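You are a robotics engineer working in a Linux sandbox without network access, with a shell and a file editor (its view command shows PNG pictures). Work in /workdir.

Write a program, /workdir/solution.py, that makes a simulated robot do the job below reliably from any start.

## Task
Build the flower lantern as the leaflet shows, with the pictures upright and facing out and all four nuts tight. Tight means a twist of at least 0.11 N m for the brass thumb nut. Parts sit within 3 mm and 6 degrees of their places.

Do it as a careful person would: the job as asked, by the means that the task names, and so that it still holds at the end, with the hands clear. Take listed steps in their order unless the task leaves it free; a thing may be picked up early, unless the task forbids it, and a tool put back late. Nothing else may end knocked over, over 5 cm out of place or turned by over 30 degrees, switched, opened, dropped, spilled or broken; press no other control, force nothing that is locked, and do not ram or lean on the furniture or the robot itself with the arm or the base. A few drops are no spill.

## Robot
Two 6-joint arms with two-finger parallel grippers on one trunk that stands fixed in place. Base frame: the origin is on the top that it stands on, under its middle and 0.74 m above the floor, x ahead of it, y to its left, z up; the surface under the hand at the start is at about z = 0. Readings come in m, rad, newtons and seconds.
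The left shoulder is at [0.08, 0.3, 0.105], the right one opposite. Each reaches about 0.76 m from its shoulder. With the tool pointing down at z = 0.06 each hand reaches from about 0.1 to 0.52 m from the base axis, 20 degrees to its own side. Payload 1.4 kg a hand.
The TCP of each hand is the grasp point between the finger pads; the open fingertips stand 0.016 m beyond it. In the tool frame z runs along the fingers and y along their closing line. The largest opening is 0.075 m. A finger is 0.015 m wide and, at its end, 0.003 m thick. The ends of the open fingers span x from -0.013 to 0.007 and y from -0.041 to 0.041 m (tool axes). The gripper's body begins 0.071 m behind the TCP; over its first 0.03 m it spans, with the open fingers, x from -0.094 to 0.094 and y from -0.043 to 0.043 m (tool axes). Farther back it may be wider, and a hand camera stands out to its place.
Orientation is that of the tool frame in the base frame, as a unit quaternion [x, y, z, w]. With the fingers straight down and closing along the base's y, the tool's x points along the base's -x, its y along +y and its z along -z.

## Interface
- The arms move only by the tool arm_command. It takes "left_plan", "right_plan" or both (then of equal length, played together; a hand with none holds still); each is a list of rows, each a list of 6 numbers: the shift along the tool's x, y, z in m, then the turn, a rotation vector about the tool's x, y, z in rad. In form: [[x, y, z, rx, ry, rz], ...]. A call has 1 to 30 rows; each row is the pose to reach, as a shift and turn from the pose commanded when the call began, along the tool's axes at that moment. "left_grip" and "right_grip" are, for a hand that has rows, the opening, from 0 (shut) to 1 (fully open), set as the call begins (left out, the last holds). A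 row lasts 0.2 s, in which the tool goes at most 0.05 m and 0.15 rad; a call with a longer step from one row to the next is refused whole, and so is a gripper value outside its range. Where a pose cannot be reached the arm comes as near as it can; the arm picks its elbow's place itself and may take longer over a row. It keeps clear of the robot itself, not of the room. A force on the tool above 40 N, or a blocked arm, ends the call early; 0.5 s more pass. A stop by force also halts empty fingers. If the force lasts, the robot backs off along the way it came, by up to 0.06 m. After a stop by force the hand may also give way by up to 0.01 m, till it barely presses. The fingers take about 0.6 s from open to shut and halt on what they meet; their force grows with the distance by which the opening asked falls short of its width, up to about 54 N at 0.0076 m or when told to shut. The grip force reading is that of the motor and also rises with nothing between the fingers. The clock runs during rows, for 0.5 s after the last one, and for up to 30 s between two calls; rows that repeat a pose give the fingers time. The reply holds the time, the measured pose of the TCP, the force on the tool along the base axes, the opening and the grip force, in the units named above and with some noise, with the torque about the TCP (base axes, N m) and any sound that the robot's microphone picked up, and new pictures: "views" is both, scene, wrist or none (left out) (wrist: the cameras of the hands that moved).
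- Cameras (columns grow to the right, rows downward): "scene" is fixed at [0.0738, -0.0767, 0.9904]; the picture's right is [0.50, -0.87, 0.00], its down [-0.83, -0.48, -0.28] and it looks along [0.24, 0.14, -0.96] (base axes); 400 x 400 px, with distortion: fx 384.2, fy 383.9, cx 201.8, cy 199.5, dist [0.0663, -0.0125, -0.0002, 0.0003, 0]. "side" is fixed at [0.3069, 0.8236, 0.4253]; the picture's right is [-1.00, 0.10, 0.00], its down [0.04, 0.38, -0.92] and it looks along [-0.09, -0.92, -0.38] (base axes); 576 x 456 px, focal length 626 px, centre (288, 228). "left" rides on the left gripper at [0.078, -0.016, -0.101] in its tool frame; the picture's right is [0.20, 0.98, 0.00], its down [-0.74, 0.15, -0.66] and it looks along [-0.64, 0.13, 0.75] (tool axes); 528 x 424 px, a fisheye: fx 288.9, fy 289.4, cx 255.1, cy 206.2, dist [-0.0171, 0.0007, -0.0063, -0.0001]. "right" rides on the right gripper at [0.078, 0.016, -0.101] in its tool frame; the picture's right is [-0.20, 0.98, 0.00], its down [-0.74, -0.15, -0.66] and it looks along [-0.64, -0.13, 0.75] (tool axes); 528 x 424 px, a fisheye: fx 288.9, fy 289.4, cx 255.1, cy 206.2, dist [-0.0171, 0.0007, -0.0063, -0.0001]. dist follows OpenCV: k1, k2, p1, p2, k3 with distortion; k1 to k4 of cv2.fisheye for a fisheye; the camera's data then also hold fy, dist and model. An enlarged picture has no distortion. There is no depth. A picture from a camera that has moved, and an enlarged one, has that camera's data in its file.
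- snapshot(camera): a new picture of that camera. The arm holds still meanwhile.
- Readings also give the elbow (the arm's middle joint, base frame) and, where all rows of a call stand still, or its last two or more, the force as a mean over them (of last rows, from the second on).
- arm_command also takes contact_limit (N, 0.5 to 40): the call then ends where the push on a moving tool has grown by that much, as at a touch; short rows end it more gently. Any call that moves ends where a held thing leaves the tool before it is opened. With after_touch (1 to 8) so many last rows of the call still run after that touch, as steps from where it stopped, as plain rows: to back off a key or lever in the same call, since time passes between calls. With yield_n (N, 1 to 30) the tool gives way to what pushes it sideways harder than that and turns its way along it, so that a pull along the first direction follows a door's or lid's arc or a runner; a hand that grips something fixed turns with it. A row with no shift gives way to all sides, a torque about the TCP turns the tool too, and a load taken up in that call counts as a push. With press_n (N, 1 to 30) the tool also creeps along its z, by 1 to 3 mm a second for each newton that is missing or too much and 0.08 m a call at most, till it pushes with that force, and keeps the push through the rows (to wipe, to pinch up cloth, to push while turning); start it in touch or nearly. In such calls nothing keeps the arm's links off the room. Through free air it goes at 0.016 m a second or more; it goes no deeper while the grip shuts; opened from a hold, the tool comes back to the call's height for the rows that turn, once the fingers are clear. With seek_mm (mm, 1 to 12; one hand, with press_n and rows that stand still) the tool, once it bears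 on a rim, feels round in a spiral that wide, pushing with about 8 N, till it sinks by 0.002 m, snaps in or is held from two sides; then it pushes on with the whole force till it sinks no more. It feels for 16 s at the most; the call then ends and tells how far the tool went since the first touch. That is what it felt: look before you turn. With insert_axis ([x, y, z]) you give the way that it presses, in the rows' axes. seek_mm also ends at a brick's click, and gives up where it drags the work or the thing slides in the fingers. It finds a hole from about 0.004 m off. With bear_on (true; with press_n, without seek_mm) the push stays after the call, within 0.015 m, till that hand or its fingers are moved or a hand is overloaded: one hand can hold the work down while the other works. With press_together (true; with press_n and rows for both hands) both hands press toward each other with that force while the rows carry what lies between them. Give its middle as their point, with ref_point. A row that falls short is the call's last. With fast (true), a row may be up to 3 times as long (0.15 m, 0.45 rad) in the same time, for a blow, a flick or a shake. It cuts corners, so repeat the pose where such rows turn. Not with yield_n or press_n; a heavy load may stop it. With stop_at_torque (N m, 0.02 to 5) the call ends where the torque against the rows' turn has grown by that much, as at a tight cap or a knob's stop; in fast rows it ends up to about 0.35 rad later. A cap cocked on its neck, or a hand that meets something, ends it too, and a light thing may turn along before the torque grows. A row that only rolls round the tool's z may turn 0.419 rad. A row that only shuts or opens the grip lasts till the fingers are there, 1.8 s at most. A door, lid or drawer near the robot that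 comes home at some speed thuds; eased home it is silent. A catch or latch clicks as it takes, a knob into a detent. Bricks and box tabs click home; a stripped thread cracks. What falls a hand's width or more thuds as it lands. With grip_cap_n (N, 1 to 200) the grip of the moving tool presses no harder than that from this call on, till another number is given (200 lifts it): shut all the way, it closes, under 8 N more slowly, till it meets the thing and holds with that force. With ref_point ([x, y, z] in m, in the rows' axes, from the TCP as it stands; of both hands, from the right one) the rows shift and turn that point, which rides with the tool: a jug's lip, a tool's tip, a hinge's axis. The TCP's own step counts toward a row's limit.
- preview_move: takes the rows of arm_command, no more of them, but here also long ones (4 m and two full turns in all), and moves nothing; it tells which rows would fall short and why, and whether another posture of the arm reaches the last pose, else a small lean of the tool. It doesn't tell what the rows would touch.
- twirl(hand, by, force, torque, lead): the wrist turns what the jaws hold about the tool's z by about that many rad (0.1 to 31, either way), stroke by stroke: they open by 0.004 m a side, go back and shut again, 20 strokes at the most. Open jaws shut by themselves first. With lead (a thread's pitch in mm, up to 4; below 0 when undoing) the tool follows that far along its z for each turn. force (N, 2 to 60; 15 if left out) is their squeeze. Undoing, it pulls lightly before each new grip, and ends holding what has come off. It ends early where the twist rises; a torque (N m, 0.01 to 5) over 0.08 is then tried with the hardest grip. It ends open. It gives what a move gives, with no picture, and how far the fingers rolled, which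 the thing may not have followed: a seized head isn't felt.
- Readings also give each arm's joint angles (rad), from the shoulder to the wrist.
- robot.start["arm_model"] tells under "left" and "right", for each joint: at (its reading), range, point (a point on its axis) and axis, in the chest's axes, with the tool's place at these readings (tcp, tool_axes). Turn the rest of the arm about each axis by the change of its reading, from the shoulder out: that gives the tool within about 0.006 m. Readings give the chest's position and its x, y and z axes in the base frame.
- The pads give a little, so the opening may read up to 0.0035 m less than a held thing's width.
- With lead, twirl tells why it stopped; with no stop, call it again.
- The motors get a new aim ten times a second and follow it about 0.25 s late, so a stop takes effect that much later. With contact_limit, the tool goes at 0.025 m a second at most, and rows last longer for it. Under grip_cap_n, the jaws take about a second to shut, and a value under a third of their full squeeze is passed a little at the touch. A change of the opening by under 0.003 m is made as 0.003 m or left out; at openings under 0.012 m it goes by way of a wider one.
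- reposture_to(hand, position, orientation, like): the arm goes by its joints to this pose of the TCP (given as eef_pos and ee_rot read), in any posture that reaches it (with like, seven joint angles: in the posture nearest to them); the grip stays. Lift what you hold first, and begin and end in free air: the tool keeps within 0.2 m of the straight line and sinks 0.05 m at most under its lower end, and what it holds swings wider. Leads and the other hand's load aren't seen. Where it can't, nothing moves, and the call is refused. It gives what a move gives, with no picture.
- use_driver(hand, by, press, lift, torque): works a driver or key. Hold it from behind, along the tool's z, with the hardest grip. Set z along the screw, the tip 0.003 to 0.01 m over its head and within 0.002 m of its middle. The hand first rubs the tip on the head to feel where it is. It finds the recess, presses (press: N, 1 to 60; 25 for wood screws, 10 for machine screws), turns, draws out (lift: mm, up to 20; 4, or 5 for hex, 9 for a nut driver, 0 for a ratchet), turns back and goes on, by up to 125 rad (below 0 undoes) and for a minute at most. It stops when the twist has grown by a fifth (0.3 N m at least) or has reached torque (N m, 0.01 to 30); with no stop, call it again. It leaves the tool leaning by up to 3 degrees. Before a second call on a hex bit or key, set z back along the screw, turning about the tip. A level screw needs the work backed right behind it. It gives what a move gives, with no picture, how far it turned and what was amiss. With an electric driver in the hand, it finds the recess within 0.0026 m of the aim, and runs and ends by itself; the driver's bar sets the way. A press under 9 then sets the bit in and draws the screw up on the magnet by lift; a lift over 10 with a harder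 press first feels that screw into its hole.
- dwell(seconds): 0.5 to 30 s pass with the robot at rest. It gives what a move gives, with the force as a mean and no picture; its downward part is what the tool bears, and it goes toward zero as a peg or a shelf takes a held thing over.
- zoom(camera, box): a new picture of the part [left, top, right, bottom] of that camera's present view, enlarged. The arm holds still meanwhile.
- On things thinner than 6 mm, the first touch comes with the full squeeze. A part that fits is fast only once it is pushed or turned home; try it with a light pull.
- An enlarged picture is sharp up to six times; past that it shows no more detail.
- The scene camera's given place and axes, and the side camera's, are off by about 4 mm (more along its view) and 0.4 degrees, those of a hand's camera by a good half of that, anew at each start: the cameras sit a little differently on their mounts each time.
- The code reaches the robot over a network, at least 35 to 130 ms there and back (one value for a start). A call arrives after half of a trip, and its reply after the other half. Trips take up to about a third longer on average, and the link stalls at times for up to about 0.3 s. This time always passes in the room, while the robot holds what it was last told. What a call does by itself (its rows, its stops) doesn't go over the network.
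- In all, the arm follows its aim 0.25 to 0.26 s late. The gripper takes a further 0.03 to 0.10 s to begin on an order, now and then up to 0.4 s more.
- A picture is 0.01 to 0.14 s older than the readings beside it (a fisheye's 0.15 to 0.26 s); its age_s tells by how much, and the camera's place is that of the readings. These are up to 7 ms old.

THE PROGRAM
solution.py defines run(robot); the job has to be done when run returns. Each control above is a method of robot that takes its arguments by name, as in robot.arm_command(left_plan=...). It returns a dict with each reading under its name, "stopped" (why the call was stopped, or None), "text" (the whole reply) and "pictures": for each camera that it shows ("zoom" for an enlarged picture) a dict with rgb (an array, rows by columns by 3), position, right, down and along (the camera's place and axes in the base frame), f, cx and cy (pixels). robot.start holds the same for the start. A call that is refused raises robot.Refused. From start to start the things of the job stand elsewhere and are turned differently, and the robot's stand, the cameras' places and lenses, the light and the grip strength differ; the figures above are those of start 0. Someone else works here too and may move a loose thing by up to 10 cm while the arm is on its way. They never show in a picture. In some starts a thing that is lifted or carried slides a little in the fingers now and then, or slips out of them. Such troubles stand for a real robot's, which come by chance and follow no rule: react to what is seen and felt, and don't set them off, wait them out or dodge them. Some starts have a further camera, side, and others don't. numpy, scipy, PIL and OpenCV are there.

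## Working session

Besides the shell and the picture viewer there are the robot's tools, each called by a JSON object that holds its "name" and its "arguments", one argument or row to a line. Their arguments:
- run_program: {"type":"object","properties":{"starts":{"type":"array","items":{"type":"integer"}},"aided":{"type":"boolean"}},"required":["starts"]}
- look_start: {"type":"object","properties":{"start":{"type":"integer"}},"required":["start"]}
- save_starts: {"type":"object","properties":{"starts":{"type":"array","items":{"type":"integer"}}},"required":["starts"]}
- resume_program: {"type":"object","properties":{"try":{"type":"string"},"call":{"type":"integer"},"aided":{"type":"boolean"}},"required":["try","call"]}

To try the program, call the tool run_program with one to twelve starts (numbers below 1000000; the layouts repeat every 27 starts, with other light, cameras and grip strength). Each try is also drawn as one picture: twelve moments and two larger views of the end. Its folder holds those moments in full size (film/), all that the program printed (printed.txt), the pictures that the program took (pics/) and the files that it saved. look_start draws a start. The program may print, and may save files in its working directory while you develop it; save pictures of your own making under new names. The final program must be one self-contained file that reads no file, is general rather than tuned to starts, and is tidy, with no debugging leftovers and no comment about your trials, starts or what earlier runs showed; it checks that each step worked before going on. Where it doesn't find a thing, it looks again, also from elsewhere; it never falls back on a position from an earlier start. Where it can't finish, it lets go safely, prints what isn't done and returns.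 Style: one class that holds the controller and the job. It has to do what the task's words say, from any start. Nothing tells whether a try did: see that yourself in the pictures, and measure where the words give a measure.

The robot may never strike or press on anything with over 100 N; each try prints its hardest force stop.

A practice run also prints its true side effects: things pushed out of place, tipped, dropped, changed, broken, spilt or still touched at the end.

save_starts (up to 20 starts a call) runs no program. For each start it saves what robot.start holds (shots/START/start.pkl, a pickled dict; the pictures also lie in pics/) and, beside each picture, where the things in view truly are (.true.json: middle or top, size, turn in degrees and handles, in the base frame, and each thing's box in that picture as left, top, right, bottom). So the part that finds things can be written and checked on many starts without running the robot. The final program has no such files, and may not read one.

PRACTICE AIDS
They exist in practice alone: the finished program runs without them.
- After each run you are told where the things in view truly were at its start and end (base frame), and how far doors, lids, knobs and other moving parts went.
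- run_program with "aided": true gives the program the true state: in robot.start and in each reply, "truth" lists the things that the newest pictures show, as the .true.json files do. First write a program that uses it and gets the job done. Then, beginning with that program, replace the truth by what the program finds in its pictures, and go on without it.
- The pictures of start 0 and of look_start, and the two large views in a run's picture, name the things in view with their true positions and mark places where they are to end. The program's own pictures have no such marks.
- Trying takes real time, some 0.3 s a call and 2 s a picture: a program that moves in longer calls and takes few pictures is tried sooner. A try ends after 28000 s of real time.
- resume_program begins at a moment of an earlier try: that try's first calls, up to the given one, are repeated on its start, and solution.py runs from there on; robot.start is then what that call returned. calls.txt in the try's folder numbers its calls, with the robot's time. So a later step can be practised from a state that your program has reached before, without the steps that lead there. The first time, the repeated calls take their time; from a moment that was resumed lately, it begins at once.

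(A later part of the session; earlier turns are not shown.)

```bash
cd /workdir/dev && sed -n 305,378p p0_head.py
```

```text
def resting(kind, tilt):
    """A part's pose when it is tilted about its y axis and rests on the level z = 0, its bulk over the origin."""
    corners = SHAPES[kind].corners
    at = spin(1, tilt) @ pose(-Z * (NUT_MIDDLE if kind == "nut" else corners[:, 2].mean()))
    return pose(-Z * place(at, corners)[:, 2].min()) @ at


def grasp(spot, heading, lean, lowest):
    """The tool's pose that pinches over a spot, with the lowest corner of its fingertips at a given height."""
    tool = leaning([*spot, 0], heading, lean) @ pose([0.001, 0, -0.011])
    return pose(Z * (lowest - place(tool, [[0.007, 0, FINGER_END], [-0.0055, 0, FINGER_END]])[:, 2].min())) @ tool


def centred(in_hand, planned):
    """A thing's pose in the tool frame once the fingers have centred it and squared it up."""
    pivot = pose(Z * 0.005)
    return pivot @ nudge(np.eye(4), gap(np.eye(4), inverse(pivot) @ in_hand @ planned @ pivot) * [1, 0, 1, 0, 1, 0]) @ inverse(planned @ pivot)


def handling(width, force, symmetry, rise, gates, play, spots, headings, leans, best_lean, tips, rest=0.0, room=ROOM, aside=0.0):
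    """How a kind of part is held and put in place.

    symmetry: how many turns leave it looking the same; rise: how far the fingers must rise to be clear of it;
    gates: the heights over its seat at which it enters something; play: how far off it may be there;
    rest: how high over its seat it comes to rest by itself; room: how much wider the fingers open to take it;
    aside: how far beside its way in it waits, clear of what it would hit if it had slid in the fingers.
    """
    options = list(itertools.product(spots, headings, leans, tips))
    return Record(width=width, force=force, turns=spin(2, np.arange(symmetry) * 2 * np.pi / symmetry),
                  rise=rise, gates=gates, play=play, drop=gates[0] + 0.012, rest=rest, gape=width + room, aside=aside,
                  grasps=np.array([grasp(spot, heading * DEG, lean * DEG, tip) for spot, heading, lean, tip in options]),
                  costs=np.array([abs(lean - best_lean) / 20 + 0.3 * (spots.index(spot) > 0) + 0.3 * tips.index(tip)
                                  for spot, _, lean, tip in options]))


COUNTS = dict(base=1, candle=1, post=4, panel=4, frame=1, nut=4, roof=1)
MIDDLE, BAR = [(0, 0)], (FRAME + WINDOW) / 4
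HANDLING = dict(
    candle=handling(2 * CANDLE, 20, 24, 0.05, [PLATE - RECESS_FLOOR], MM, MIDDLE, [0], range(0, 50, 5), 15, [0.022, 0.03]),
    post=handling(POST, 30, 4, 0.052, [ROD_TOP - POCKET_FLOOR, PLATE - POCKET_FLOOR], MM, MIDDLE, [0], range(5, 60, 5), 15, [0.06, 0.072]),
    panel=handling(PANEL_T, 40, 1, 0.04, [POCKET_FLOOR + POST_H - PLATE], 0.6 * MM,
                   MIDDLE + [(0.012, 0), (-0.012, 0)], [0, 180], range(-45, 60, 5), 15, [0.072, 0.06], room=0.022, aside=0.0125),
    frame=handling((FRAME - WINDOW) / 2, 50, 4, 0.03, [ROD_TOP - POCKET_FLOOR - POST_H], MM,
                   [(0, BAR)], [0, 180], range(0, 45, 5), 5, [-0.004]),
    nut=handling(2 * NUT, 25, 24, 0.03, [ROD_TOP - POCKET_FLOOR - POST_H - FRAME_T], 0.6 * MM,
                  MIDDLE, [0], range(-20, 50, 5), 10, [0.003], NUT_START),
    roof=handling(2 * KNOB, 40, 4, 0.03, [LIP_H], MM, MIDDLE, range(0, 90, 15), range(0, 45, 5), 10, [0.027]))



def sign(layers, period, rest=np.eye(4), least=0.15):
    """What gives a thing away in one of its resting poses: its materials at some heights, and the turn that repeats it."""
    return Record(layers=layers, period=period, rest=rest, least=least)


# Colours as logarithms of their ratios to the mat's green: red over green, green over blue, and weighted brightness.
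TINTS = dict(mat=(0, 0, 0), table=(0.38, -0.19, 0.07), slate=(0.39, -0.2, -0.07), cream=(0.43, 0.0, 0.07),
             beech=(0.58, 0.19, -0.01), walnut=(0.71, 0.07, -0.02), brass=(0.55, 0.6, -0.03),
             red=(1.15, -0.3, 0), blue=(0.45, -0.6, 0))
SIGNS = dict(
    base=[sign({0.02: "walnut"}, 90, least=0.03)],
    post=[sign(dict.fromkeys((0.025, 0.055, 0.085), "beech"), 1), sign({0.01: "beech"}, 180, resting("post", np.pi / 2), 0.25)],
    panel=[sign(dict.fromkeys((0.03, 0.06, 0.09), "cream"), 180)],
    frame=[sign({0.013: "walnut"}, 90, pose(Z * 0.009))],
    candle=[sign({0.012: "cream", 0.032: "cream"}, 1)],
    roof=[sign({0.008: "slate", 0.036: "brass"}, 90)],
    nut=[sign({0.008: "brass"}, 1)])
RAILS = sign({0.005: "beech"}, 180, least=0.002)

# A thing counts as seen where this share of its edges is met; an arm is known after so many views of the grid.
SEEN, ANCHORS = 0.45, 7
```

```bash
cd /workdir/dev && cat p2_see.py p3_look.py
```

```text
    # ------------------------------------------------------------------ cameras

    @staticmethod
    def make_view(camera, picture):
        u, _, vt = np.linalg.svd(np.array([picture["right"], picture["down"], picture["along"]], float).T)
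        read = pose(picture["position"], u @ vt)
        rgb = cv2.GaussianBlur(np.asarray(picture["rgb"], np.float32), (0, 0), 0.8)
        return Record(camera=camera, rgb=rgb, read=read, pose=read, model=picture.get("model"),
                      dist=picture.get("dist"), f=np.array([picture["f"], picture.get("fy", picture["f"])]),
                      c=np.array([picture["cx"], picture["cy"]]) - 0.5, size=np.array(rgb.shape[1::-1]),
                      fields={}, hand=[])

    @staticmethod
    def project(view, points):
        p = (np.asarray(points, float) - view.pose[:3, 3]) @ view.pose[:3, :3]
        if view.model == "fisheye":
            angle = np.arctan2(np.linalg.norm(p[..., :2], axis=-1), p[..., 2])[..., None]
            return unit(p[..., :2]) * angle * (1 + view.dist[0] * angle ** 2) * view.f + view.c
        flat = p[..., :2] / np.maximum(p[..., 2:], 1e-4)
        if view.model:
            flat = flat * (1 + view.dist[0] * np.minimum((flat ** 2).sum(-1, keepdims=True), 1))
        return flat * view.f + view.c

    @staticmethod
    def rays(view, pixels):
        """The directions, in the camera's axes, of pixels of an enlarged picture."""
        flat = (np.asarray(pixels, float) - view.c) / view.f
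        return unit(np.concatenate([flat, np.ones_like(flat[..., :1])], -1))

    def on_level(self, view, pixels, z):
        rays = self.rays(view, pixels) @ view.pose[:3, :3].T
        return view.pose[:3, 3] + rays * (z - view.pose[2, 3]) / np.minimum(rays[..., 2:], -1e-3)

    @staticmethod
    def sample(image, pixels):
        pixels = np.asarray(pixels, np.float32)
        return cv2.remap(image, pixels if pixels.ndim == 3 else pixels[None], None, cv2.INTER_LINEAR,
                         borderMode=cv2.BORDER_REPLICATE)

    @staticmethod
    def is_green(rgb):
        r, g, b = np.moveaxis(rgb + 4, -1, 0)
        return (g > 1.2 * r) & (g > 1.02 * b) & (b > 0.85 * r)

    # ------------------------------------------------------------------ a camera's place, from the mat's grid

    def grid_points(self, view):
        """Rays to points on the grid's lines, and for each the mat's axis that its line crosses."""
        green = self.is_green(cv2.GaussianBlur(view.rgb, (0, 0), 1.0))
        green = cv2.erode(green.astype(np.uint8), np.ones((5, 5), np.uint8), borderValue=0)
        rows, columns = np.nonzero(green[::6, ::6])
        pixels, axes = [np.zeros((0, 2))], [np.zeros(0, int)]
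        seen = place(inverse(self.mat), self.on_level(view, np.c_[columns, rows] * 6, MAT_TOP))[:, :2]
        seen = seen[(abs(seen) < MAT_HALF + 0.03).all(1)]
        if len(seen) > 30 and np.ptp(seen, axis=0).min() > 0.01:
            grey, step = np.log(view.rgb.sum(-1) + 20), 0.4 * MM
            for axis in (0, 1):
                def pixel(a, b):
                    return self.project(view, self.mat[:3, 3] + a[..., None] * self.mat[:3, axis]
                                        + b[..., None] * self.mat[:3, 1 - axis]).astype(np.float32)
                across = np.arange(seen[:, axis].min(), seen[:, axis].max(), step)
                along = np.arange(seen[:, 1 - axis].min(), seen[:, 1 - axis].max(), MM)
                flat = pixel(*np.meshgrid(across, along))
                free = cv2.erode(cv2.remap(green, flat, None, cv2.INTER_NEAREST), np.ones((7, 11), np.uint8),
                                 borderValue=0)[::4] > 0
                level = cv2.blur(self.sample(grey, flat), (1, 7))[::4]
                level = ndimage.gaussian_filter1d(level, 1.3, axis=1)
                left, right = level - np.roll(level, 4, 1), level - np.roll(level, -4, 1)
                ridge = left + right
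                i, j = np.nonzero((free & (np.minimum(left, right) > 0.012)
                                   & (ridge == cv2.dilate(ridge, np.ones((1, 41), np.uint8))))[:, 1:-1])
                a, b, c = ridge[i, j], ridge[i, j + 1], ridge[i, j + 2]
                pixels.append(pixel(across[j + 1] + 0.5 * step * (a - c) / np.minimum(a - 2 * b + c, -1e-6), along[::4][i]))
                axes.append(np.full(len(i), axis))
        return self.rays(view, np.concatenate(pixels)), np.concatenate(axes)

    def grid_misfit(self, camera, rays, axes):
        """How far each grid point lies from its line, the change of that with the camera's pose, and its range."""
        directions, across = rays @ camera[:3, :3].T, self.mat[:3, :3].T[axes]
        reach = directions * (camera[2, 3] - MAT_TOP) / np.maximum(-directions[:, 2:], 1e-3)
        coordinate = ((camera[:3, 3] + reach - self.mat[:3, 3]) * across).sum(1) + axes * PITCH / 2
        index = np.floor(coordinate / PITCH)
        odd = np.where(axes == 0, np.isin(index, ODD_LINES[0]), np.isin(index, ODD_LINES[1]))
        slope = across - np.outer((directions * across).sum(1) / np.minimum(directions[:, 2], -1e-3), Z)
        return (coordinate - (index + 0.5) * PITCH + (odd - 0.5) * 0.48 * MM, np.c_[slope, np.cross(reach, slope)],
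                np.linalg.norm(reach, axis=1) * np.linalg.norm(slope, axis=1))

    def fit_grid(self, view, prior):
        """The camera's pose that puts the grid points on the lines, with its information matrix; or None."""
        rays, axes = self.grid_points(view)
        if min(np.sum(axes == 0), np.sum(axes == 1)) < 8 or len(axes) < 40:
            return None
        some = self.rng.permutation(len(axes))[:240]
        count = int(np.clip(2e7 * np.trace(prior[3:, 3:]) - 200, 1, 12000))
        steps = self.rng.normal(size=(count, 6)) @ np.linalg.cholesky(prior).T
        steps[0] = 0
        turned = Rotation.from_rotvec(steps[:, 3:]).as_matrix().transpose(0, 2, 1)
        directions = (rays[some] @ view.pose[:3, :3].T @ turned @ self.mat[:3, :3]).astype(np.float32)
        phase = (directions[:, np.arange(len(some)), axes[some]] / np.maximum(-directions[..., 2], 0.05)
                 * (view.pose[2, 3] + steps[:, 2:3] - MAT_TOP).astype(np.float32) * np.float32(2 * np.pi / PITCH))
        member = np.eye(2)[axes[some]]
        order = np.argsort(-np.hypot(np.cos(phase) @ member, np.sin(phase) @ member).sum(1))
        best, hold = None, np.linalg.inv(prior) / 25
        for step in steps[order[:4]]:
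            camera = nudge(view.pose, step)
            wave = np.exp(2j * np.pi * self.grid_misfit(camera, rays, axes)[0] / PITCH) @ np.eye(2)[axes]
            camera[:3, 3] -= self.mat[:3, :2] @ np.angle(wave) * PITCH / (2 * np.pi)
            for width in np.array([3, 2, 1.5, 1, 0.7, 0.5, 0.4, 0.3, 0.3]) * MM:
                misfit, slope, distance = self.grid_misfit(camera, rays, axes)
                noise = np.hypot(0.25 * distance / view.f[0], 0.05 * MM)
                weight = (1 + (misfit / np.maximum(width, 2 * noise)) ** 2) ** -2 / noise ** 2
                information = slope.T @ (slope * weight[:, None])
                camera = nudge(camera, -np.linalg.solve(information + hold, slope.T @ (weight * misfit)))
            share = np.mean(abs(misfit) < np.minimum(3 * noise, 1.2 * MM))
            if share > 0.6 and (best is None or share > best.share):
                best = Record(pose=camera, information=information / 4, share=share)
        if best:
            lines = np.round((best.pose[:3, 3] - view.pose[:3, 3]) @ self.mat[:3, :2] / PITCH)
            best.pose[:3, 3] -= self.mat[:3, :2] @ lines * PITCH
        return best

    # ------------------------------------------------------------------ a part's place, from its edges

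    @staticmethod
    def hidden(eye, points, blockers):
        """Which points lie behind or in one of the blockers: each a pose, the planes of a solid and a margin."""
        covered = np.zeros(len(points), bool)
        for at, planes, margin in blockers:
            normals = planes[:, :3] @ at[:3, :3].T
            start = normals @ (eye - at[:3, 3]) + planes[:, 3] - margin
            rate = (points - eye) @ normals.T + 1e-12
            cut = -start / rate
            enter, leave = np.where(rate < 0, cut, 0).max(1), np.where(rate > 0, cut, 9).min(1)
            covered |= (enter < leave) & (leave > 0) & (enter < 1 - 2.5 * MM / np.linalg.norm(points - eye, axis=1))
        return covered

    def outline(self, view, edges, at, blockers=None):
        """A shape's edge samples in a view: which show, their pixels, normals and motion with the pose."""
        eye, axes = view.pose[:3, 3], at[:3, :3].T
        points, along, face_a, face_b = place(at, edges[:, :3]), *(edges[:, i:i + 3] @ axes for i in (3, 6, 9))
        sight = eye - points
        sees_a, sees_b = [(unit(sight) * face).sum(1) for face in (face_a, face_b)]
        is_barrel, outward = ~edges[:, 6:9].any(1), unit(np.cross(along, sight))
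        sign = np.where(is_barrel, edges[:, 11], np.sign((outward * (face_a + face_b)).sum(1)))
        bulge = np.where((~is_barrel & (np.minimum(sees_a, sees_b) > 0))[:, None], unit(face_a + face_b), outward * sign[:, None])
        points = points + edges[:, 12:] * (bulge - (face_a + face_b) * ~is_barrel[:, None])
        pixels = self.project(view, points)
        local = (points - eye) @ view.pose[:3, :3]
        depth = np.maximum(local[:, 2], 1e-3)
        shift = (view.pose[:3, :2].T - (local[:, :2] / depth[:, None])[..., None] * view.pose[:3, 2]) * (view.f[0] / depth)[:, None, None]
        tangent = (shift @ along[..., None])[..., 0]
        scale = view.f[0] / depth
        shows = ((is_barrel | (np.maximum(sees_a, sees_b) > 0.1)) & (depth > 0.02) & (np.linalg.norm(tangent, axis=1) > 0.25 * scale)
                 & (pixels > 3).all(1) & (pixels < view.size - 4).all(1))
        if blockers and shows.any():
            shows[shows] = ~self.hidden(eye, points[shows], blockers)
        return Record(shows=shows, points=points, pixels=pixels, normals=unit(tangent[:, ::-1] * [1, -1]), scale=scale,
                      motion=np.concatenate([shift, np.cross((points - at[:3, 3])[:, None], shift)], -1))

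    @staticmethod
    def edge_field(view, blur):
        """Thin edges as vectors of twice their direction, blurred so that a clear edge still peaks at about 1."""
        if 0 not in view.fields:
            dx, dy = [cv2.Sobel(view.rgb, cv2.CV_32F, i, 1 - i) / 8 for i in (1, 0)]
            tensor = cv2.GaussianBlur(np.dstack([(dx * dx - dy * dy).sum(-1), (2 * dx * dy).sum(-1)]), (0, 0), 0.8)
            size = np.sqrt(np.hypot(tensor[..., 0], tensor[..., 1])) + 1e-6
            angle = 0.5 * np.arctan2(tensor[..., 1], tensor[..., 0])
            here = np.dstack(np.meshgrid(*[np.arange(n, dtype=np.float32) for n in view.size]))
            across = np.dstack([np.cos(angle), np.sin(angle)])
            crest = np.all([size >= cv2.remap(size, here + s * across, None, cv2.INTER_LINEAR) for s in (1, -1)], axis=0)
            view.grain = float(np.median(size))
            floor = 3.5 * view.grain + 0.008 * view.rgb.sum(-1)
            view.fields[0] = tensor * (crest / (size ** 2 + floor ** 2))[..., None]
        if blur not in view.fields:
            field = cv2.GaussianBlur(view.fields[0], (0, 0), blur) * 2.5 * blur
            view.fields[blur] = field / np.maximum(np.hypot(field[..., :1], field[..., 1:]), 1)
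        return view.fields[blur]

    def search(self, views, edges, at, prior, blockers):
        """The pose within the prior whose edges meet the most edges in the pictures, by annealed sampling."""
        root, seen = np.linalg.cholesky(prior), []
        for view, blocking in zip(views, blockers):
            trace = self.outline(view, edges, at, blocking)
            some = self.rng.permutation(np.flatnonzero(trace.shows))[:220]
            if len(some) > 5:
                (nx, ny), motion = trace.normals[some].T, trace.motion[some] @ root
                seen.append((view, trace.pixels[some], motion, np.c_[nx * nx - ny * ny, 2 * nx * ny].astype(np.float32),
                             np.sqrt((motion ** 2).sum((1, 2)).mean())))
        if not seen:
            return at
        kept, width, widest = np.zeros((1, 6)), 1.3, max(entry[4] for entry in seen)
        while True:
            count = 1500 if len(kept) == 1 else 500
            draws = np.r_[kept, kept[self.rng.integers(len(kept), size=count)] + width * self.rng.normal(size=(count, 6))]
            score = 0
            for view, pixels, motion, double, extent in seen:
                field = self.edge_field(view, min((1.2, 2.0, 3.5, 6.0), key=lambda b: abs(b - 0.25 * width * extent)))
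                moved = pixels + (draws @ motion.reshape(-1, 6).T).reshape(len(draws), -1, 2)
                score = score + np.maximum((self.sample(field, moved) * double).sum(-1), 0).sum(1)
            score = score / sum(len(entry[1]) for entry in seen) - 0.004 * (draws ** 2).sum(1)
            kept, width = draws[np.argsort(-score)[:25]], width * 0.55
            if width * widest < 1.0:
                return nudge(at, root @ kept[0])

    def match(self, view, trace, reach):
        """For the samples that show: the offset in pixels to the nearest clear edge, and how clear it is."""
        self.edge_field(view, 0)
        pixels, normals = trace.pixels[trace.shows], trace.normals[trace.shows]
        offsets = np.arange(-reach - 2, reach + 2.1, 0.5)
        track = pixels[:, None] + offsets[:, None] * normals[:, None]
        rows = [self.sample(view.rgb, track + s * normals[:, None, ::-1] * [1, -1]) for s in (-1.5, 0, 1.5)]
        profile = sum(rows) / 3
        across = np.linalg.norm(profile[:, 3:] - profile[:, :-3], axis=-1) / 1.5
        along = np.linalg.norm(rows[0] - rows[2], axis=-1)[:, 2:-1] / 3
        floor = 2.5 * view.grain + 0.005 * profile.sum(-1)[:, 2:-1]
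        clear = (across ** 2 / (across ** 2 + floor ** 2) * (across > 1.5 * along))[:, 1:-1]
        a, b, c = across[:, :-2], across[:, 1:-1], across[:, 2:]
        where = offsets[2:-3] + 0.25 + 0.25 * (a - c) / np.minimum(a - 2 * b + c, -1e-6)
        peak = (b >= a) & (b > c) & (b > 0.25 * b.max(1, keepdims=True))
        pick = np.arange(len(b)), np.argmax(peak * clear * np.exp(-0.5 * np.minimum((where / reach) ** 2, 50)), axis=1)
        return np.clip(where[pick], -20, 20), (peak * clear)[pick]

    def fit(self, thing, views, mean, prior):
        """Fits a thing's edges in the pictures, within a prior round a pose: its pose and the share of edges that were met."""
        def blockers(at):
            return [others + [(at, planes, -0.8 * MM) for planes in thing.shape.solids] + view.hand for view in views]

        edges, others, hold = thing.shape.edges, self.blockers(thing), np.linalg.inv(prior)
        at = self.search(views, edges, mean, prior, blockers(mean))
        showing = [self.outline(view, edges, at, blocking).shows for view, blocking in zip(views, blockers(at))]
        for reach in (4.0, 3.0, 2.5, 2.0, 2.0, 2.0):
            information, pull, met = hold.copy(), hold @ gap(at, mean), [np.zeros(0)]
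            for view, shows in zip(views, showing):
                trace = self.outline(view, edges, at)
                trace.shows &= shows
                if trace.shows.any():
                    offset, clear = self.match(view, trace, reach)
                    noise = np.hypot(0.35, 0.08 * MM * trace.scale[trace.shows])
                    weight = clear ** 2 / (1 + (offset / (0.75 * reach * noise)) ** 2) ** 2 / (2 * noise) ** 2
                    slope = (trace.normals[trace.shows, None] @ trace.motion[trace.shows])[:, 0]
                    information += slope.T @ (slope * weight[:, None])
                    pull += slope.T @ (weight * offset)
                    met.append((clear > 0.4) & (abs(offset) < 0.4 + 1.6 * noise))
            at = nudge(at, np.linalg.solve(information, pull))
        met = np.concatenate(met)
        return Record(pose=at, count=len(met), share=met.sum() / max(len(met), 12))

    # ------------------------------------------------------------------ looking

    def zoom(self, lens, points):
        """An enlarged picture that shows some points, as far as the camera sees them; or None."""
        pixels = self.project(lens, points)
        low, high = np.clip(pixels.min(0) - 4, 0, lens.size), np.clip(pixels.max(0) + 4, 0, lens.size)
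        if (high - low).min() < 6:
            return None
        side = np.clip((high - low).max(), lens.size.max() / 6, 330)
        corner = np.clip((low + high - side) / 2, 0.5, lens.size - side - 0.5)
        reply = self.robot.zoom(camera=lens.camera, box=[*corner.tolist(), *(corner + side).tolist()])
        return self.make_view(lens.camera, reply["pictures"]["zoom"])

    def look(self, arm, *subjects):
        """Pictures from a hand's camera: a wide one that places it on the grid, and one of each set of points."""
        time.sleep(0.25)
        lens = arm.lens
        lens.pose = self.eye(arm)
        spots = place(self.mat, MAT_SPOTS)
        pixels = self.project(lens, spots)
        spots = spots[((pixels > [60, 0]) & (pixels < lens.size - [60, 100])).all(1)]
        spots = spots[~self.hidden(lens.pose[:3, 3], spots, self.blockers() + self.hand_blockers(arm))]
        spots = spots[np.argsort(np.linalg.norm(spots - lens.pose[:3, 3], axis=1))[:120]]
        wide = self.zoom(lens, spots) if len(spots) > 5 else None
        views = [view for view in [wide] + [self.zoom(lens, points) for points in subjects] if view]
        if not views:
            return []
        arm.looks += 1
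        arm.mount = nudge(arm.mount, gap(arm.mount, inverse(arm.read) @ views[0].read) / arm.looks)
        self.set_reading(arm, views[0].read @ inverse(arm.mount))
        if wide:
            wide.pose, prior = self.eye(arm), self.eye_cov(arm) + spread(0.1 * MM, 0.03 * DEG)
            fit = self.fit_grid(wide, prior)
            if fit:
                self.anchor(arm, wide, fit, prior)
        for view in views:
            view.pose, view.hand = self.eye(arm), self.hand_blockers(arm)
        return views

    def anchor(self, arm, view, fit, prior):
        """Settles which lines of the grid a camera sees, and learns from that where it is.

        Where the arm's model leaves a doubt, the green has to end at the mat's outline.
        """
        def outline_met(at):
            view.pose = at
            inside, outside, beyond = [place(self.mat, [MAT_EDGES[:, :3] + MAT_EDGES[:, 6:9] * out * MM]) for out in (-5, 5, 15)]
            return np.sum(self.paint(view, green, inside) * self.paint(view, ~green, outside)
                          - self.paint(view, green, outside) - self.paint(view, green, beyond))

        poses = [pose(self.mat[:3, :2] @ cells * PITCH) @ fit.pose for cells in itertools.product(range(-4, 5), repeat=2)]
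        steps, green = np.array([gap(view.pose, at) for at in poses]), self.is_green(view.rgb)
        misses = (steps @ inverse(prior + inverse(fit.information + np.eye(6))) * steps).sum(1)
        best, second = np.argsort(misses)[:2]
        if misses[second] < 4 * misses[best] + 60:
            scores = np.array([outline_met(at) for at in poses]) - 0.1 * misses
            second, best = np.argsort(scores)[-2:]
            if scores[best] < scores[second] + 6:
                return
        if misses[best] > 25:
            arm.cov[PLAY, PLAY] += np.eye(6) * (0.3 * DEG) ** 2
        self.learn(arm, poses[best], fit.information)
        arm.anchors, arm.green = arm.anchors + 1, np.median(view.rgb[green], axis=0)

    def blockers(self, *skip):
        """The solids of the things, which may hide something from a camera."""
        held = {id(arm.held): self.held_pose(arm) for arm in self.arms.values() if arm.held}
        return [(held.get(id(thing), thing.pose), planes, 0.5 * MM) for thing in self.things
                if thing.state != "lost" and not any(thing is other for other in skip) for planes in thing.shape.solids]

    def hand_blockers(self, arm):
        return [(self.tool(arm), planes, 1.5 * MM) for planes in gripper_shape(arm.side, round(arm.opening / MM)).solids[:5]]

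    def vantages(self, arm, points, weights):
        """Poses from which a hand's camera looks at some points, and for each which of them it shows well."""
        count, radial = 1500, points - FOOT * [1, arm.side, 1]
        pick = self.rng.choice(len(points), size=count, p=weights / weights.sum())
        tools = leaning([0, 0, 0], np.arctan2(radial[pick, 1], radial[pick, 0]) + self.rng.normal(0, 0.9, count),
                        self.rng.uniform(-0.1, 0.6, count)) @ spin(0, self.rng.uniform(-0.25, 0.25, count))
        tools[:, :3, 3] = points[pick] - np.einsum("nij,nj->ni", tools[:, :3, :3], arm.mount[:3, 3] + np.outer(
            self.rng.uniform(0.17, 0.4, count), unit(np.array([-0.33, 0, 0.94]))))
        cloud, tools = self.obstacles(), tools[self.slack(self.aim(arm, tools)) > 0.07]
        clear = (tool for tool in tools if self.hand_clearance(arm, tool[None], cloud) > 0.025)
        tools, shown = np.array(list(itertools.islice(clear, 150))), []
        for arm.lens.pose in tools @ arm.mount if len(tools) else []:
            pixels, sight = self.project(arm.lens, points), arm.lens.pose[:3, 3] - points
            shown.append(((pixels > [105, 10]) & (pixels < [415, 215])).all(1) * np.clip(
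                (0.55 - np.linalg.norm(sight, axis=1)) / 0.15, 0, 1) * (unit(sight)[:, 2] > 0.45))
        return tools, np.reshape(shown, (len(tools), len(points)))

    def scan(self, arm, tool, shown):
        """Takes a hand to a vantage and keeps its picture of the table for the search for parts."""
        self.travel(arm, tool, None if arm.held else FULL_OPENING)
        spots = place(self.mat, TABLE_SPOTS)
        anchors, views = arm.anchors, self.look(arm, np.r_[spots[shown > 0], spots[shown > 0] + 0.09 * Z])
        if views and (arm.anchors > anchors or anchors >= ANCHORS):
            self.keep(views[-1], arm.green)
            self.unseen *= 1 - 0.6 * shown * ~self.hidden(self.eye(arm)[:3, 3], spots + 0.01 * Z, self.blockers())

    def calibrate(self, arm):
        """Learns an arm's errors from views of the mat out of postures that differ widely."""
        on_mat = (abs(TABLE_SPOTS[:, :2]) < MAT_HALF - 0.02).all(1)
        tools, shown = self.vantages(arm, place(self.mat, TABLE_SPOTS), 1.0 * on_mat)
        angles, grid, novelty = self.aim(arm, tools), np.minimum(shown @ on_mat / 70, 1) ** 2, np.full(len(tools), 2.0)
        for _ in range(2 * ANCHORS):
            novelty *= self.slack(self.aim(arm, tools)) > 0.02
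            index = np.argmax(grid * novelty * np.sqrt(shown @ (self.unseen * (on_mat + 0.3))))
            self.scan(arm, tools[index], shown[index])
            if arm.anchors >= ANCHORS:
                return
            novelty = np.minimum(novelty, np.linalg.norm((angles - angles[index]) * [2, 1, 1, 2, 2, 1], axis=1))
        raise Trouble(f"the {arm.name} camera cannot be placed on the mat's grid")

    def explore(self):
        """Looks where the table has been seen the least, with the hand that sees the most of that."""
        options = []
        for arm in self.arms.values():
            tools, shown = self.vantages(arm, place(self.mat, TABLE_SPOTS), self.unseen)
            gains = shown @ self.unseen * (2 if arm is self.working else 1)
            options += [(gains[i], arm.name, tools[i], shown[i]) for i in np.argsort(gains)[-1:]]
        _, name, tool, shown = max(options, key=lambda option: option[0])
        known = self.arms[name].anchors >= ANCHORS
        self.call_up(self.arms[name])
        if known:
            self.scan(self.arms[name], tool, shown)

    def rise(self, arm):
        """Lifts a hand straight out of whatever it is among, and what it holds over the lantern's rods."""
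        at = self.tool(arm)
        height = MAT_TOP + ROD_TOP + 0.008 - self.held_pose(arm)[2, 3] if arm.held else min(0.03, 0.17 - at[2, 3])
        lifted = self.reachable(arm, [pose(Z * max(height, 0.0) * share) @ at for share in (1, 0.95, 0.9, 0.7, 0.4, 0)])
        high = leaning([*at[:2, 3], max(0.23, lifted[2, 3])], np.arctan2(-at[1, 0], -at[0, 0]), 27 * DEG)
        way = np.r_[line(at, lifted, 0.01), line(lifted, high, 0.03)]
        self.follow(arm, np.clip(self.aim(arm, way) + arm.bias, Q_MIN, Q_MAX), hold=0)
```

```bash
cd /workdir/dev && cat p5_job.py
```

```text
    # ------------------------------------------------------------------ keeping track of things

    def refit(self, arm, thing, views, doubt, at=None):
        """Locates a thing anew, within some doubt of where it was. Returns whether it was seen there."""
        at = thing.pose if at is None else at
        fit = self.fit(thing, views, at, doubt + carried(self.eye_cov(arm), (at - self.eye(arm))[:3, 3]))
        if fit.share >= SEEN:
            thing.pose = fit.pose
            if thing.state == "placed":
                thing.on_base = inverse(self.base.pose) @ fit.pose
        return fit.share >= SEEN

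    def refit_lantern(self, arm, views, shift=0.001):
        """Locates the lantern anew by its base and, once that is on, its frame. Returns whether it was seen."""
        seen = False
        for part in self.placed("frame") + [self.base]:
            on_base = inverse(self.base.pose) @ part.pose
            standing = pose([*self.base.pose[:2, 3], MAT_TOP], Z * yaw_of(self.base.pose)) @ on_base
            for doubt in [0.4 * MM] if seen else [shift, shift + 0.004]:
                if self.refit(arm, part, views, flat(doubt, doubt / 0.06), standing):
                    part.on_base, seen = on_base, True
                    self.put(self.base, part.pose @ inverse(on_base))
                    break
        return seen

    def view_lantern(self, arm, *subjects, shift=0.001):
        """Looks at the lantern and at some points, and locates it. Returns the pictures."""
        views = self.look(arm, *subjects or [place(self.base.pose, prism(square(BASE), 0, ROD_TOP))])
        if not self.refit_lantern(arm, views, shift):
            raise Trouble("the lantern is not where it was", self.base)
        return views

    def holds(self, arm):
        return arm.held is not None and arm.opening > HANDLING[arm.held.kind].width * 0.8 - MM

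    def check_hold(self, arm):
        if not self.holds(arm):
            raise Trouble(f"the {arm.held.kind} is not in the fingers")

    def held_pose(self, arm):
        return self.tool(arm) @ arm.in_hand

    def fit_held(self, arm, views, shifts, angles):
        """Fits the held thing, with doubts in millimetres and degrees in the plane of the pads and out of it."""
        tool, at = self.tool(arm), self.eye(arm) @ arm.in_eye
        doubt = spread(np.take(shifts, [0, 1, 0]) * MM, np.take(angles, [1, 0, 1]) * DEG, tool)
        return self.fit(arm.held, views, at, carried(doubt, at[:3, 3] - place(tool, Z * 0.005)))

    def refit_held(self, arm, views):
        """Measures how the held thing lies in the fingers, where it may have slid."""
        self.check_hold(arm)
        stayed = self.fit_held(arm, views, (0.3, 0.08), (0.3, 0.05))
        slid = self.fit_held(arm, views, (5, 0.08), (5, 0.05))
        best = slid if slid.share > stayed.share + 0.06 and slid.count > 30 else stayed
        if best.share < 0.3 and best.count > 30:
            raise Trouble(f"the {arm.held.kind} is not seen in the fingers")
        arm.in_hand = inverse(self.tool(arm)) @ best.pose
        if best is slid:
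            arm.in_eye = inverse(self.eye(arm)) @ best.pose

    # ------------------------------------------------------------------ taking and letting go

    def park(self, arm):
        """Takes a hand out of the way of the other one and of the scene camera."""
        if abs(arm.q - PARKED).max() > 0.1:
            self.travel(arm, self.tool(arm, PARKED))

    def call_up(self, arm):
        """Makes an arm the one that works."""
        self.park(next(other for other in self.arms.values() if other is not arm))
        self.working = arm
        if arm.anchors < ANCHORS:
            self.calibrate(arm)

    def take(self, plan):
        """Comes down on a thing, located once more from close by, and grips it."""
        arm, thing, how = plan.arm, plan.thing, HANDLING[plan.thing.kind]
        self.call_up(arm)
        in_stand, before = thing.kind == "panel" and thing.state == "loose", thing.pose
        top = self.above(arm, plan.start @ plan.grasp, how.rise)
        lookouts = [pose(-back * in_stand * before[:3, 1]) @ top for back in (0.04, 0.03, 0.02, 0.01, 0.0)]
        self.travel(arm, self.reachable(arm, lookouts), how.gape)
        if thing.state == "placed":
            self.view_lantern(arm)
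        elif not self.relocate(thing, self.look(arm, place(before, thing.shape.corners)), self.guesses(thing.kind, before),
                               carried(self.eye_cov(arm), (before - self.eye(arm))[:3, 3])):
            raise Trouble(f"the {thing.kind} is not where it was", thing)
        start = min(thing.pose @ how.turns @ inverse(before) @ plan.start, key=lambda at: np.linalg.norm(gap(at, plan.start)[3:]))
        if np.linalg.norm(gap(start, plan.start)[3:]) > 12 * DEG:
            raise Trouble(f"the {thing.kind} lies otherwise than it seemed")
        target = start @ plan.grasp
        self.settle(arm, self.above(arm, target, how.rise), np.array([2, 2, 4]) * MM)
        self.glide(arm, target, stride=0.01, hold=0)
        self.settle(arm, target, np.array([0.8, 0.8, 1.2]) * MM, tries=5)
        arm.held, arm.in_hand = thing, inverse(plan.grasp)
        thing.home, thing.tries, thing.shape = start, 0, SHAPES[thing.kind]
        if in_stand:
            self.holder("stand", start)
        self.grip(arm, 0, how.force, rows=4)
        self.check_hold(arm)
        views = self.look(arm, place(start, thing.shape.corners))
        arm.in_eye = inverse(self.eye(arm)) @ self.tool(arm) @ centred(inverse(self.tool(arm)) @ start, plan.grasp)
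        fit = self.fit_held(arm, views, (0.4, 0.8), (0.25, 0.6))
        if fit.share >= SEEN:
            arm.in_eye = inverse(self.eye(arm)) @ fit.pose
        arm.in_hand = inverse(self.tool(arm)) @ self.eye(arm) @ arm.in_eye

    def withdraw(self, arm, height):
        """Raises the fingertips straight up."""
        tops = [self.above(arm, self.tool(arm), height, lean) for lean in (2, 3, 1, 4, 0, 6, -2)]
        self.glide(arm, self.reachable(arm, tops))

    def lift(self, arm):
        """Lifts what a hand has taken clear of where it stood."""
        arm.held.state = "held"
        self.withdraw(arm, 0.025)
        self.check_hold(arm)

    def release(self, arm, rise=True):
        """Opens the fingers and rises from what they held."""
        how, arm.held = HANDLING[arm.held.kind], None
        self.grip(arm, how.width + ROOM)
        if rise:
            self.withdraw(arm, how.rise)

    def guesses(self, kind, at):
        """The shapes and poses that a loose thing may have if it seems to be at some pose, each with its doubt."""
        if kind == "panel":
            return [(SHAPES[rack], at, flat(0.005, 4 * DEG)) for rack in RACKS]
        if kind == "base":
            poses = [(at, flat(0.006, 5 * DEG))]
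        elif kind == "frame":
            poses = [(at, spread([0.004, 0.004, 0.003], np.array([2.5, 2.5, 4]) * DEG))]
        elif kind == "roof":
            poses = [(at, flat(0.004, 4 * DEG))] + [(at @ spin(2, yaw * DEG), spread([0.004, 0.004, 0.002], np.array([6, 6, 10]) * DEG))
                                                    for yaw in (0, 30, -30)]
        elif kind == "post":
            poses = [(at @ spin(2, yaw * DEG), flat(0.003, 10 * DEG)) for yaw in ((0, 30, -30) if at[2, 2] > 0.7 else (0,))]
        else:
            middle = place(at, Z * (NUT_MIDDLE if kind == "nut" else CANDLE_H / 2))
            floor = pose([*middle[:2], self.floor(middle)])
            poses = [(floor @ resting(kind, tilt), flat(0.004, 0.1 * DEG)) for tilt in ((0, np.pi) if kind == "nut" else (0,))]
            poses += [(floor @ spin(2, yaw * DEG) @ resting(kind, np.pi / 2), flat(0.004, 15 * DEG)) for yaw in range(0, 360, 45)]
        return [(SHAPES[kind], at, doubt) for at, doubt in poses]

    def relocate(self, thing, views, guesses, blur=0.0):
        """Takes the best fit from some guesses for a thing's pose. Returns whether it was seen."""
        fits = [(self.fit(thing, views, at, doubt + blur), thing.shape) for thing.shape, at, doubt in guesses]
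        best, thing.shape = max(fits, key=lambda entry: entry[0].share)
        self.put(thing, best.pose)
        return best.share >= SEEN and best.count > 30

    def set_down(self, arm, end):
        """Carries the held thing over a pose, lowers it there and lets go."""
        thing = arm.held
        self.travel(arm, pose(Z * 0.03) @ end @ inverse(arm.in_hand))
        self.refit_held(arm, self.look(arm, place(self.held_pose(arm), thing.shape.corners)))
        for attempt in range(5 if thing.kind in ("post", "panel") else 0):
            shifted = end @ pose(Y * (0, 1, -1, 2, -2)[attempt] * 0.7 * MM)
            if self.enter(arm, np.array([pose(Z * (STAND_H + 0.003)), pose(Z * 0.005)]) @ shifted, [0 * Z], (0.5, 0.4, 1.5)) < 0.003:
                break
        self.lower(arm, end, 0, stride=0.008)
        self.settle(arm, end @ inverse(arm.in_hand), np.array([3, 3, 1]) * MM, tries=3)
        thing.pose, thing.state, thing.seat = self.held_pose(arm), "loose", None
        self.release(arm)

    def set_aside(self, plan):
        """Takes a loose thing and sets it down as planned, where it falls onto its nearest side or end."""
        thing = plan.thing
        self.take(plan)
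        self.lift(plan.arm)
        self.set_down(plan.arm, plan.end)
        middle = place(thing.pose, Z * NUT_MIDDLE)
        floor = pose([*middle[:2], self.floor(middle)], Z * np.arctan2(-thing.pose[0, 1], thing.pose[1, 1]))
        thing.pose = floor @ resting("nut", np.round(tilt_of(thing.pose) / (np.pi / 2)) * np.pi / 2)

    def steer(self, plan):
        """Slides the lantern over the mat, holding it by one of its parts."""
        arm, handle = plan.arm, plan.thing
        self.take(plan)
        self.glide(arm, *(plan.bases @ handle.on_base @ inverse(arm.in_hand)), stride=0.008)
        self.put(self.base, level(self.held_pose(arm) @ inverse(handle.on_base)))
        self.release(arm)
        self.view_lantern(arm, shift=0.003)

    # ------------------------------------------------------------------ fitting parts into the lantern

    def sight(self, arm, seat):
        """Measures the held part and its seat in the same pictures. Returns the seat's pose."""
        part = arm.held
        corners = place(self.held_pose(arm), part.shape.corners)
        views = self.view_lantern(arm, np.r_[corners, corners - Z * 0.025])
        self.refit_held(arm, views)
        goal = self.base.pose @ seat
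        if part.kind == "panel":
            posts = sorted(self.placed("post"), key=lambda post: np.linalg.norm(post.pose[:3, 3] - goal[:3, 3]))[:2]
            ends = []
            for post in posts:
                self.refit(arm, post, views, flat(0.4 * MM, DEG), self.base.pose @ post.seat)
                inward = max((X, Y, -X, -Y), key=lambda axis: (post.pose[:3, :3] @ axis) @ (goal - post.pose)[:3, 3])
                ends.append(place(post.pose, inward * (CORE + POST) / 4 + Z * POST_H))
            along = (ends[1] - ends[0]) * np.sign((ends[1] - ends[0]) @ goal[:3, 0])
            goal = pose([*np.mean(ends, 0)[:2], goal[2, 3]], Z * np.arctan2(along[1], along[0]))
        return goal

    def lower(self, arm, goal, height, **options):
        """Moves the held part to a height over a goal."""
        self.glide(arm, pose(Z * height) @ goal @ inverse(arm.in_hand), **options)

    def enter(self, arm, way, points, within):
        """Lines some points of the held part up at the first pose of a way, and follows it. Returns how far they lag."""
        way, points = way @ inverse(arm.in_hand), place(arm.in_hand, points)
        if not self.settle(arm, way[0], np.array(within) * MM, points, way[0] @ arm.in_hand):
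            return np.inf
        self.glide(arm, *way[1:], stride=0.003, lead=0.8)
        return (place(self.tool(arm), points) - place(way[-1], points))[:, 2].max()

    def pass_gate(self, arm, goal, gate):
        """Lowers the held part into a mouth that lies at some height over its goal. Returns whether it went in."""
        kind, how = arm.held.kind, HANDLING[arm.held.kind]
        if kind != "panel":
            points = prism(square(SPAN), 0, 0)[::2] if kind == "frame" else [0 * Z]
            way, within = np.array([pose(Z * (gate + 0.0025)), pose(Z * (gate - 0.0055))]) @ goal, 0.5 * how.play / MM
            return self.enter(arm, way, points, (within, within, 1.5)) < 0.003 + 0.1 * how.rest
        side = np.sign(arm.in_hand[0, 0])
        corner = X * side * PANEL / 2

        def tilted(*stops):
            return np.array([goal @ pose(corner + X * side * out * MM + Z * (gate - depth * MM), Y * side * tilt * DEG)
                             @ pose(-corner) for tilt, out, depth in stops])

        return (self.enter(arm, tilted((6, -1.5, -2.5), (6, -1.5, 5.5)), [corner], (1, 0.25, 1.5)) < 0.003 and
                self.enter(arm, tilted((6, -0.5, 5.5), (6, 2, 6), (2, 2, 7), (0, 1, 8)), [-corner], (2, 0.3, 1.5)) < 0.003)

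    def sink(self, arm, goal, *heights):
        """Lets the held part down by stages to some heights over its goal. Returns whether it followed."""
        for height in heights:
            self.lower(arm, goal, height, stride=0.008)
            if self.stopped or (self.held_pose(arm) - goal)[2, 3] > max(height, 0) + 0.004:
                return False
        return True

    def insert(self, arm, seat):
        """Carries the held part over its seat and down into it, looking before each mouth and at the end."""
        part, how, misses = arm.held, HANDLING[arm.held.kind], 0

        def over(goal, height, aside=0.0):
            return pose(Z * height) @ goal @ inverse(arm.in_hand) @ pose(Y * arm.side * aside)

        self.travel(arm, self.reachable(arm, [over(self.base.pose @ seat, how.drop - less * MM, how.aside) for less in (0, 2, 4)]))
        for _ in range(16):
            goal = self.sight(arm, seat)
            off = place(self.held_pose(arm), part.shape.corners) - place(goal, part.shape.corners)
            height, astray = off[:, 2].max(), np.linalg.norm(off[:, :2].mean(0))
            if height < how.rest + 0.002 and astray < 0.003:
                return
            gates = [gate for gate in how.gates if gate < height + 0.0025]
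            if not gates:
                self.lower(arm, goal, how.rest - 0.004)
            elif astray > 0.005 and height > how.gates[0]:
                self.glide(arm, over(goal, gates[0] + 0.008, how.aside), over(goal, gates[0] + 0.007), stride=0.005)
            else:
                dither = unit((goal - self.eye(arm))[:3, 3] * [1, 1, 0]) * how.play * (0, 0, 1, -1, 2, -2)[misses % 6]
                if not (self.pass_gate(arm, pose(dither) @ goal, gates[0]) and (gates[0] < 0.01 or self.sink(
                        arm, goal, *[gates[0] - 0.018] * (gates[0] > 0.03), gates[1] + 0.005 if gates[1:] else -0.001))):
                    misses, up = misses + 1, gates[0] + 0.008 - (self.held_pose(arm) - goal)[2, 3]
                    self.glide(arm, pose(Z * max(up, 0.004)) @ self.tool(arm), stride=0.005)
        raise Trouble(f"the {part.kind} does not go into its place")

    def install(self, plan):
        """Takes a part unless it is held, puts it in its seat, lets go and checks that it is there."""
        arm, part, how = plan.arm, plan.thing, HANDLING[plan.thing.kind]
        seat = inverse(self.base.pose) @ plan.end
        if not arm.held:
            self.take(plan)
            self.lift(arm)
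        self.call_up(arm)
        part.seat, part.tries = seat, part.tries + 1
        self.insert(arm, seat)
        part.state, part.on_base = "placed", pose(Z * how.rest) @ seat
        self.put(self.base, self.base.pose)
        self.release(arm, rise=part.kind != "nut")
        views = self.view_lantern(arm, place(part.pose, part.shape.corners))
        if not self.refit(arm, part, views, spread(0.7 * MM, DEG)):
            raise Trouble(f"the {part.kind} is not seen in its place", part)

    # ------------------------------------------------------------------ the nuts

    def swing(self, arm, tools, width):
        """Sets the fingers and then swings the tool briskly through some poses."""
        q = self.aim(arm, tools)
        q += arm.bias + STICTION * np.tanh(np.diff(np.r_[[arm.q], q], axis=0) / 0.01)
        corners = np.r_[[self.joints(arm, arm.command)], np.clip(q, Q_MIN, Q_MAX)]
        self.follow(arm, corners, stride=0.14, hold=0, width=width, fast=True, grip_cap_n=200)

    def tighten(self, arm, tool, press):
        """Turns a seated nut with the hardest grip, pressing the lantern onto the mat. Returns the greatest twist."""
        self.grip(arm, 0, rows=3)
        inward = unit((self.base.pose - tool)[:3, 3] * [1, 1, 0])
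        start, axis, twists = self.tool(arm), pose(place(tool, [-0.001, 0, 0.011])), [0.0]
        for angle in np.arange(0, 50, 5) * DEG:
            q = self.aim(arm, axis @ spin(2, -angle) @ inverse(axis) @ start)
            slope = np.array([gap(self.forward(arm, q), self.forward(arm, q + step)) for step in 1e-5 * np.eye(6)]) / 1e-5
            q += slope[:, :3] @ (press * (0.1 * inward - Z)) / STIFFNESS
            self.follow(arm, [np.clip(q, Q_MIN, Q_MAX)], hold=0)
            twists.append(abs((q - arm.q)[5]) * STIFFNESS[5])
            if twists[-1] > TWIST_AIM or (max(twists) > 0.15 and twists[-1] < max(twists[:-1]) - 0.01):
                break
        self.twists = twists
        self.follow(arm, [arm.q])
        self.grip(arm, 2 * NUT + ROOM)
        return max(twists)

    def screw(self, arm, nut):
        """Runs a nut down its rod, stroke by stroke, and tightens it."""
        wide, tries, turned = 2 * NUT + ROOM, 0, 0.0
        while turned < 3 * NUT_START / THREAD_PITCH * 2 * np.pi and tries < 4:
            views = self.view_lantern(arm, place(nut.pose, nut.shape.corners), shift=0.0015)
            rod = self.base.pose @ nut.seat
            guess = pose(Z * np.clip((nut.pose - rod)[2, 3], 0, NUT_START)) @ rod
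            if not self.refit(arm, nut, views, spread([0.2 * MM, 0.2 * MM, MM], 0.1 * DEG), guess):
                raise Trouble("a nut is not seen on its rod", nut)
            height = max((nut.pose - rod)[2, 3], 0.0)
            stroke = self.plan_stroke(arm, rod[:3, 3] + Z * height)
            if not stroke:
                raise Trouble("a nut cannot be turned where it is")
            rows, pitch = stroke.tools, THREAD_PITCH * stroke.angle / (2 * np.pi)
            self.glide(arm, *rows[:np.argmin([np.linalg.norm(gap(self.tool(arm), row)) for row in rows]) + 1][::-1], width=wide)
            left = height
            for _ in range(min(int(np.ceil(height / pitch + 0.3)), 3) if height > 0.25 * MM or not tries else 0):
                rows = pose(-Z * pitch * (left > pitch)) @ rows
                self.swing(arm, rows[1:], 2 * NUT - 0.0037)
                if arm.opening < arm.width + 0.7 * MM:
                    raise Trouble("a nut has left the fingers")
                self.swing(arm, rows[-2::-1], wide)
                left, turned = max(left - pitch, 0), turned + stroke.angle
            nut.on_base = pose(Z * left) @ nut.seat
            self.put(self.base, self.base.pose)
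            if height < 0.4 * MM:
                tries += 1
                self.settle(arm, rows[1], np.array([0.7, 0.7, 1.5]) * MM, tries=4)
                nut.twist = self.tighten(arm, rows[1], 10 + 2 * tries)
                if nut.twist > TWIST_ENOUGH:
                    self.withdraw(arm, 0.03)
                    return
        raise Trouble("a nut does not become tight")
```

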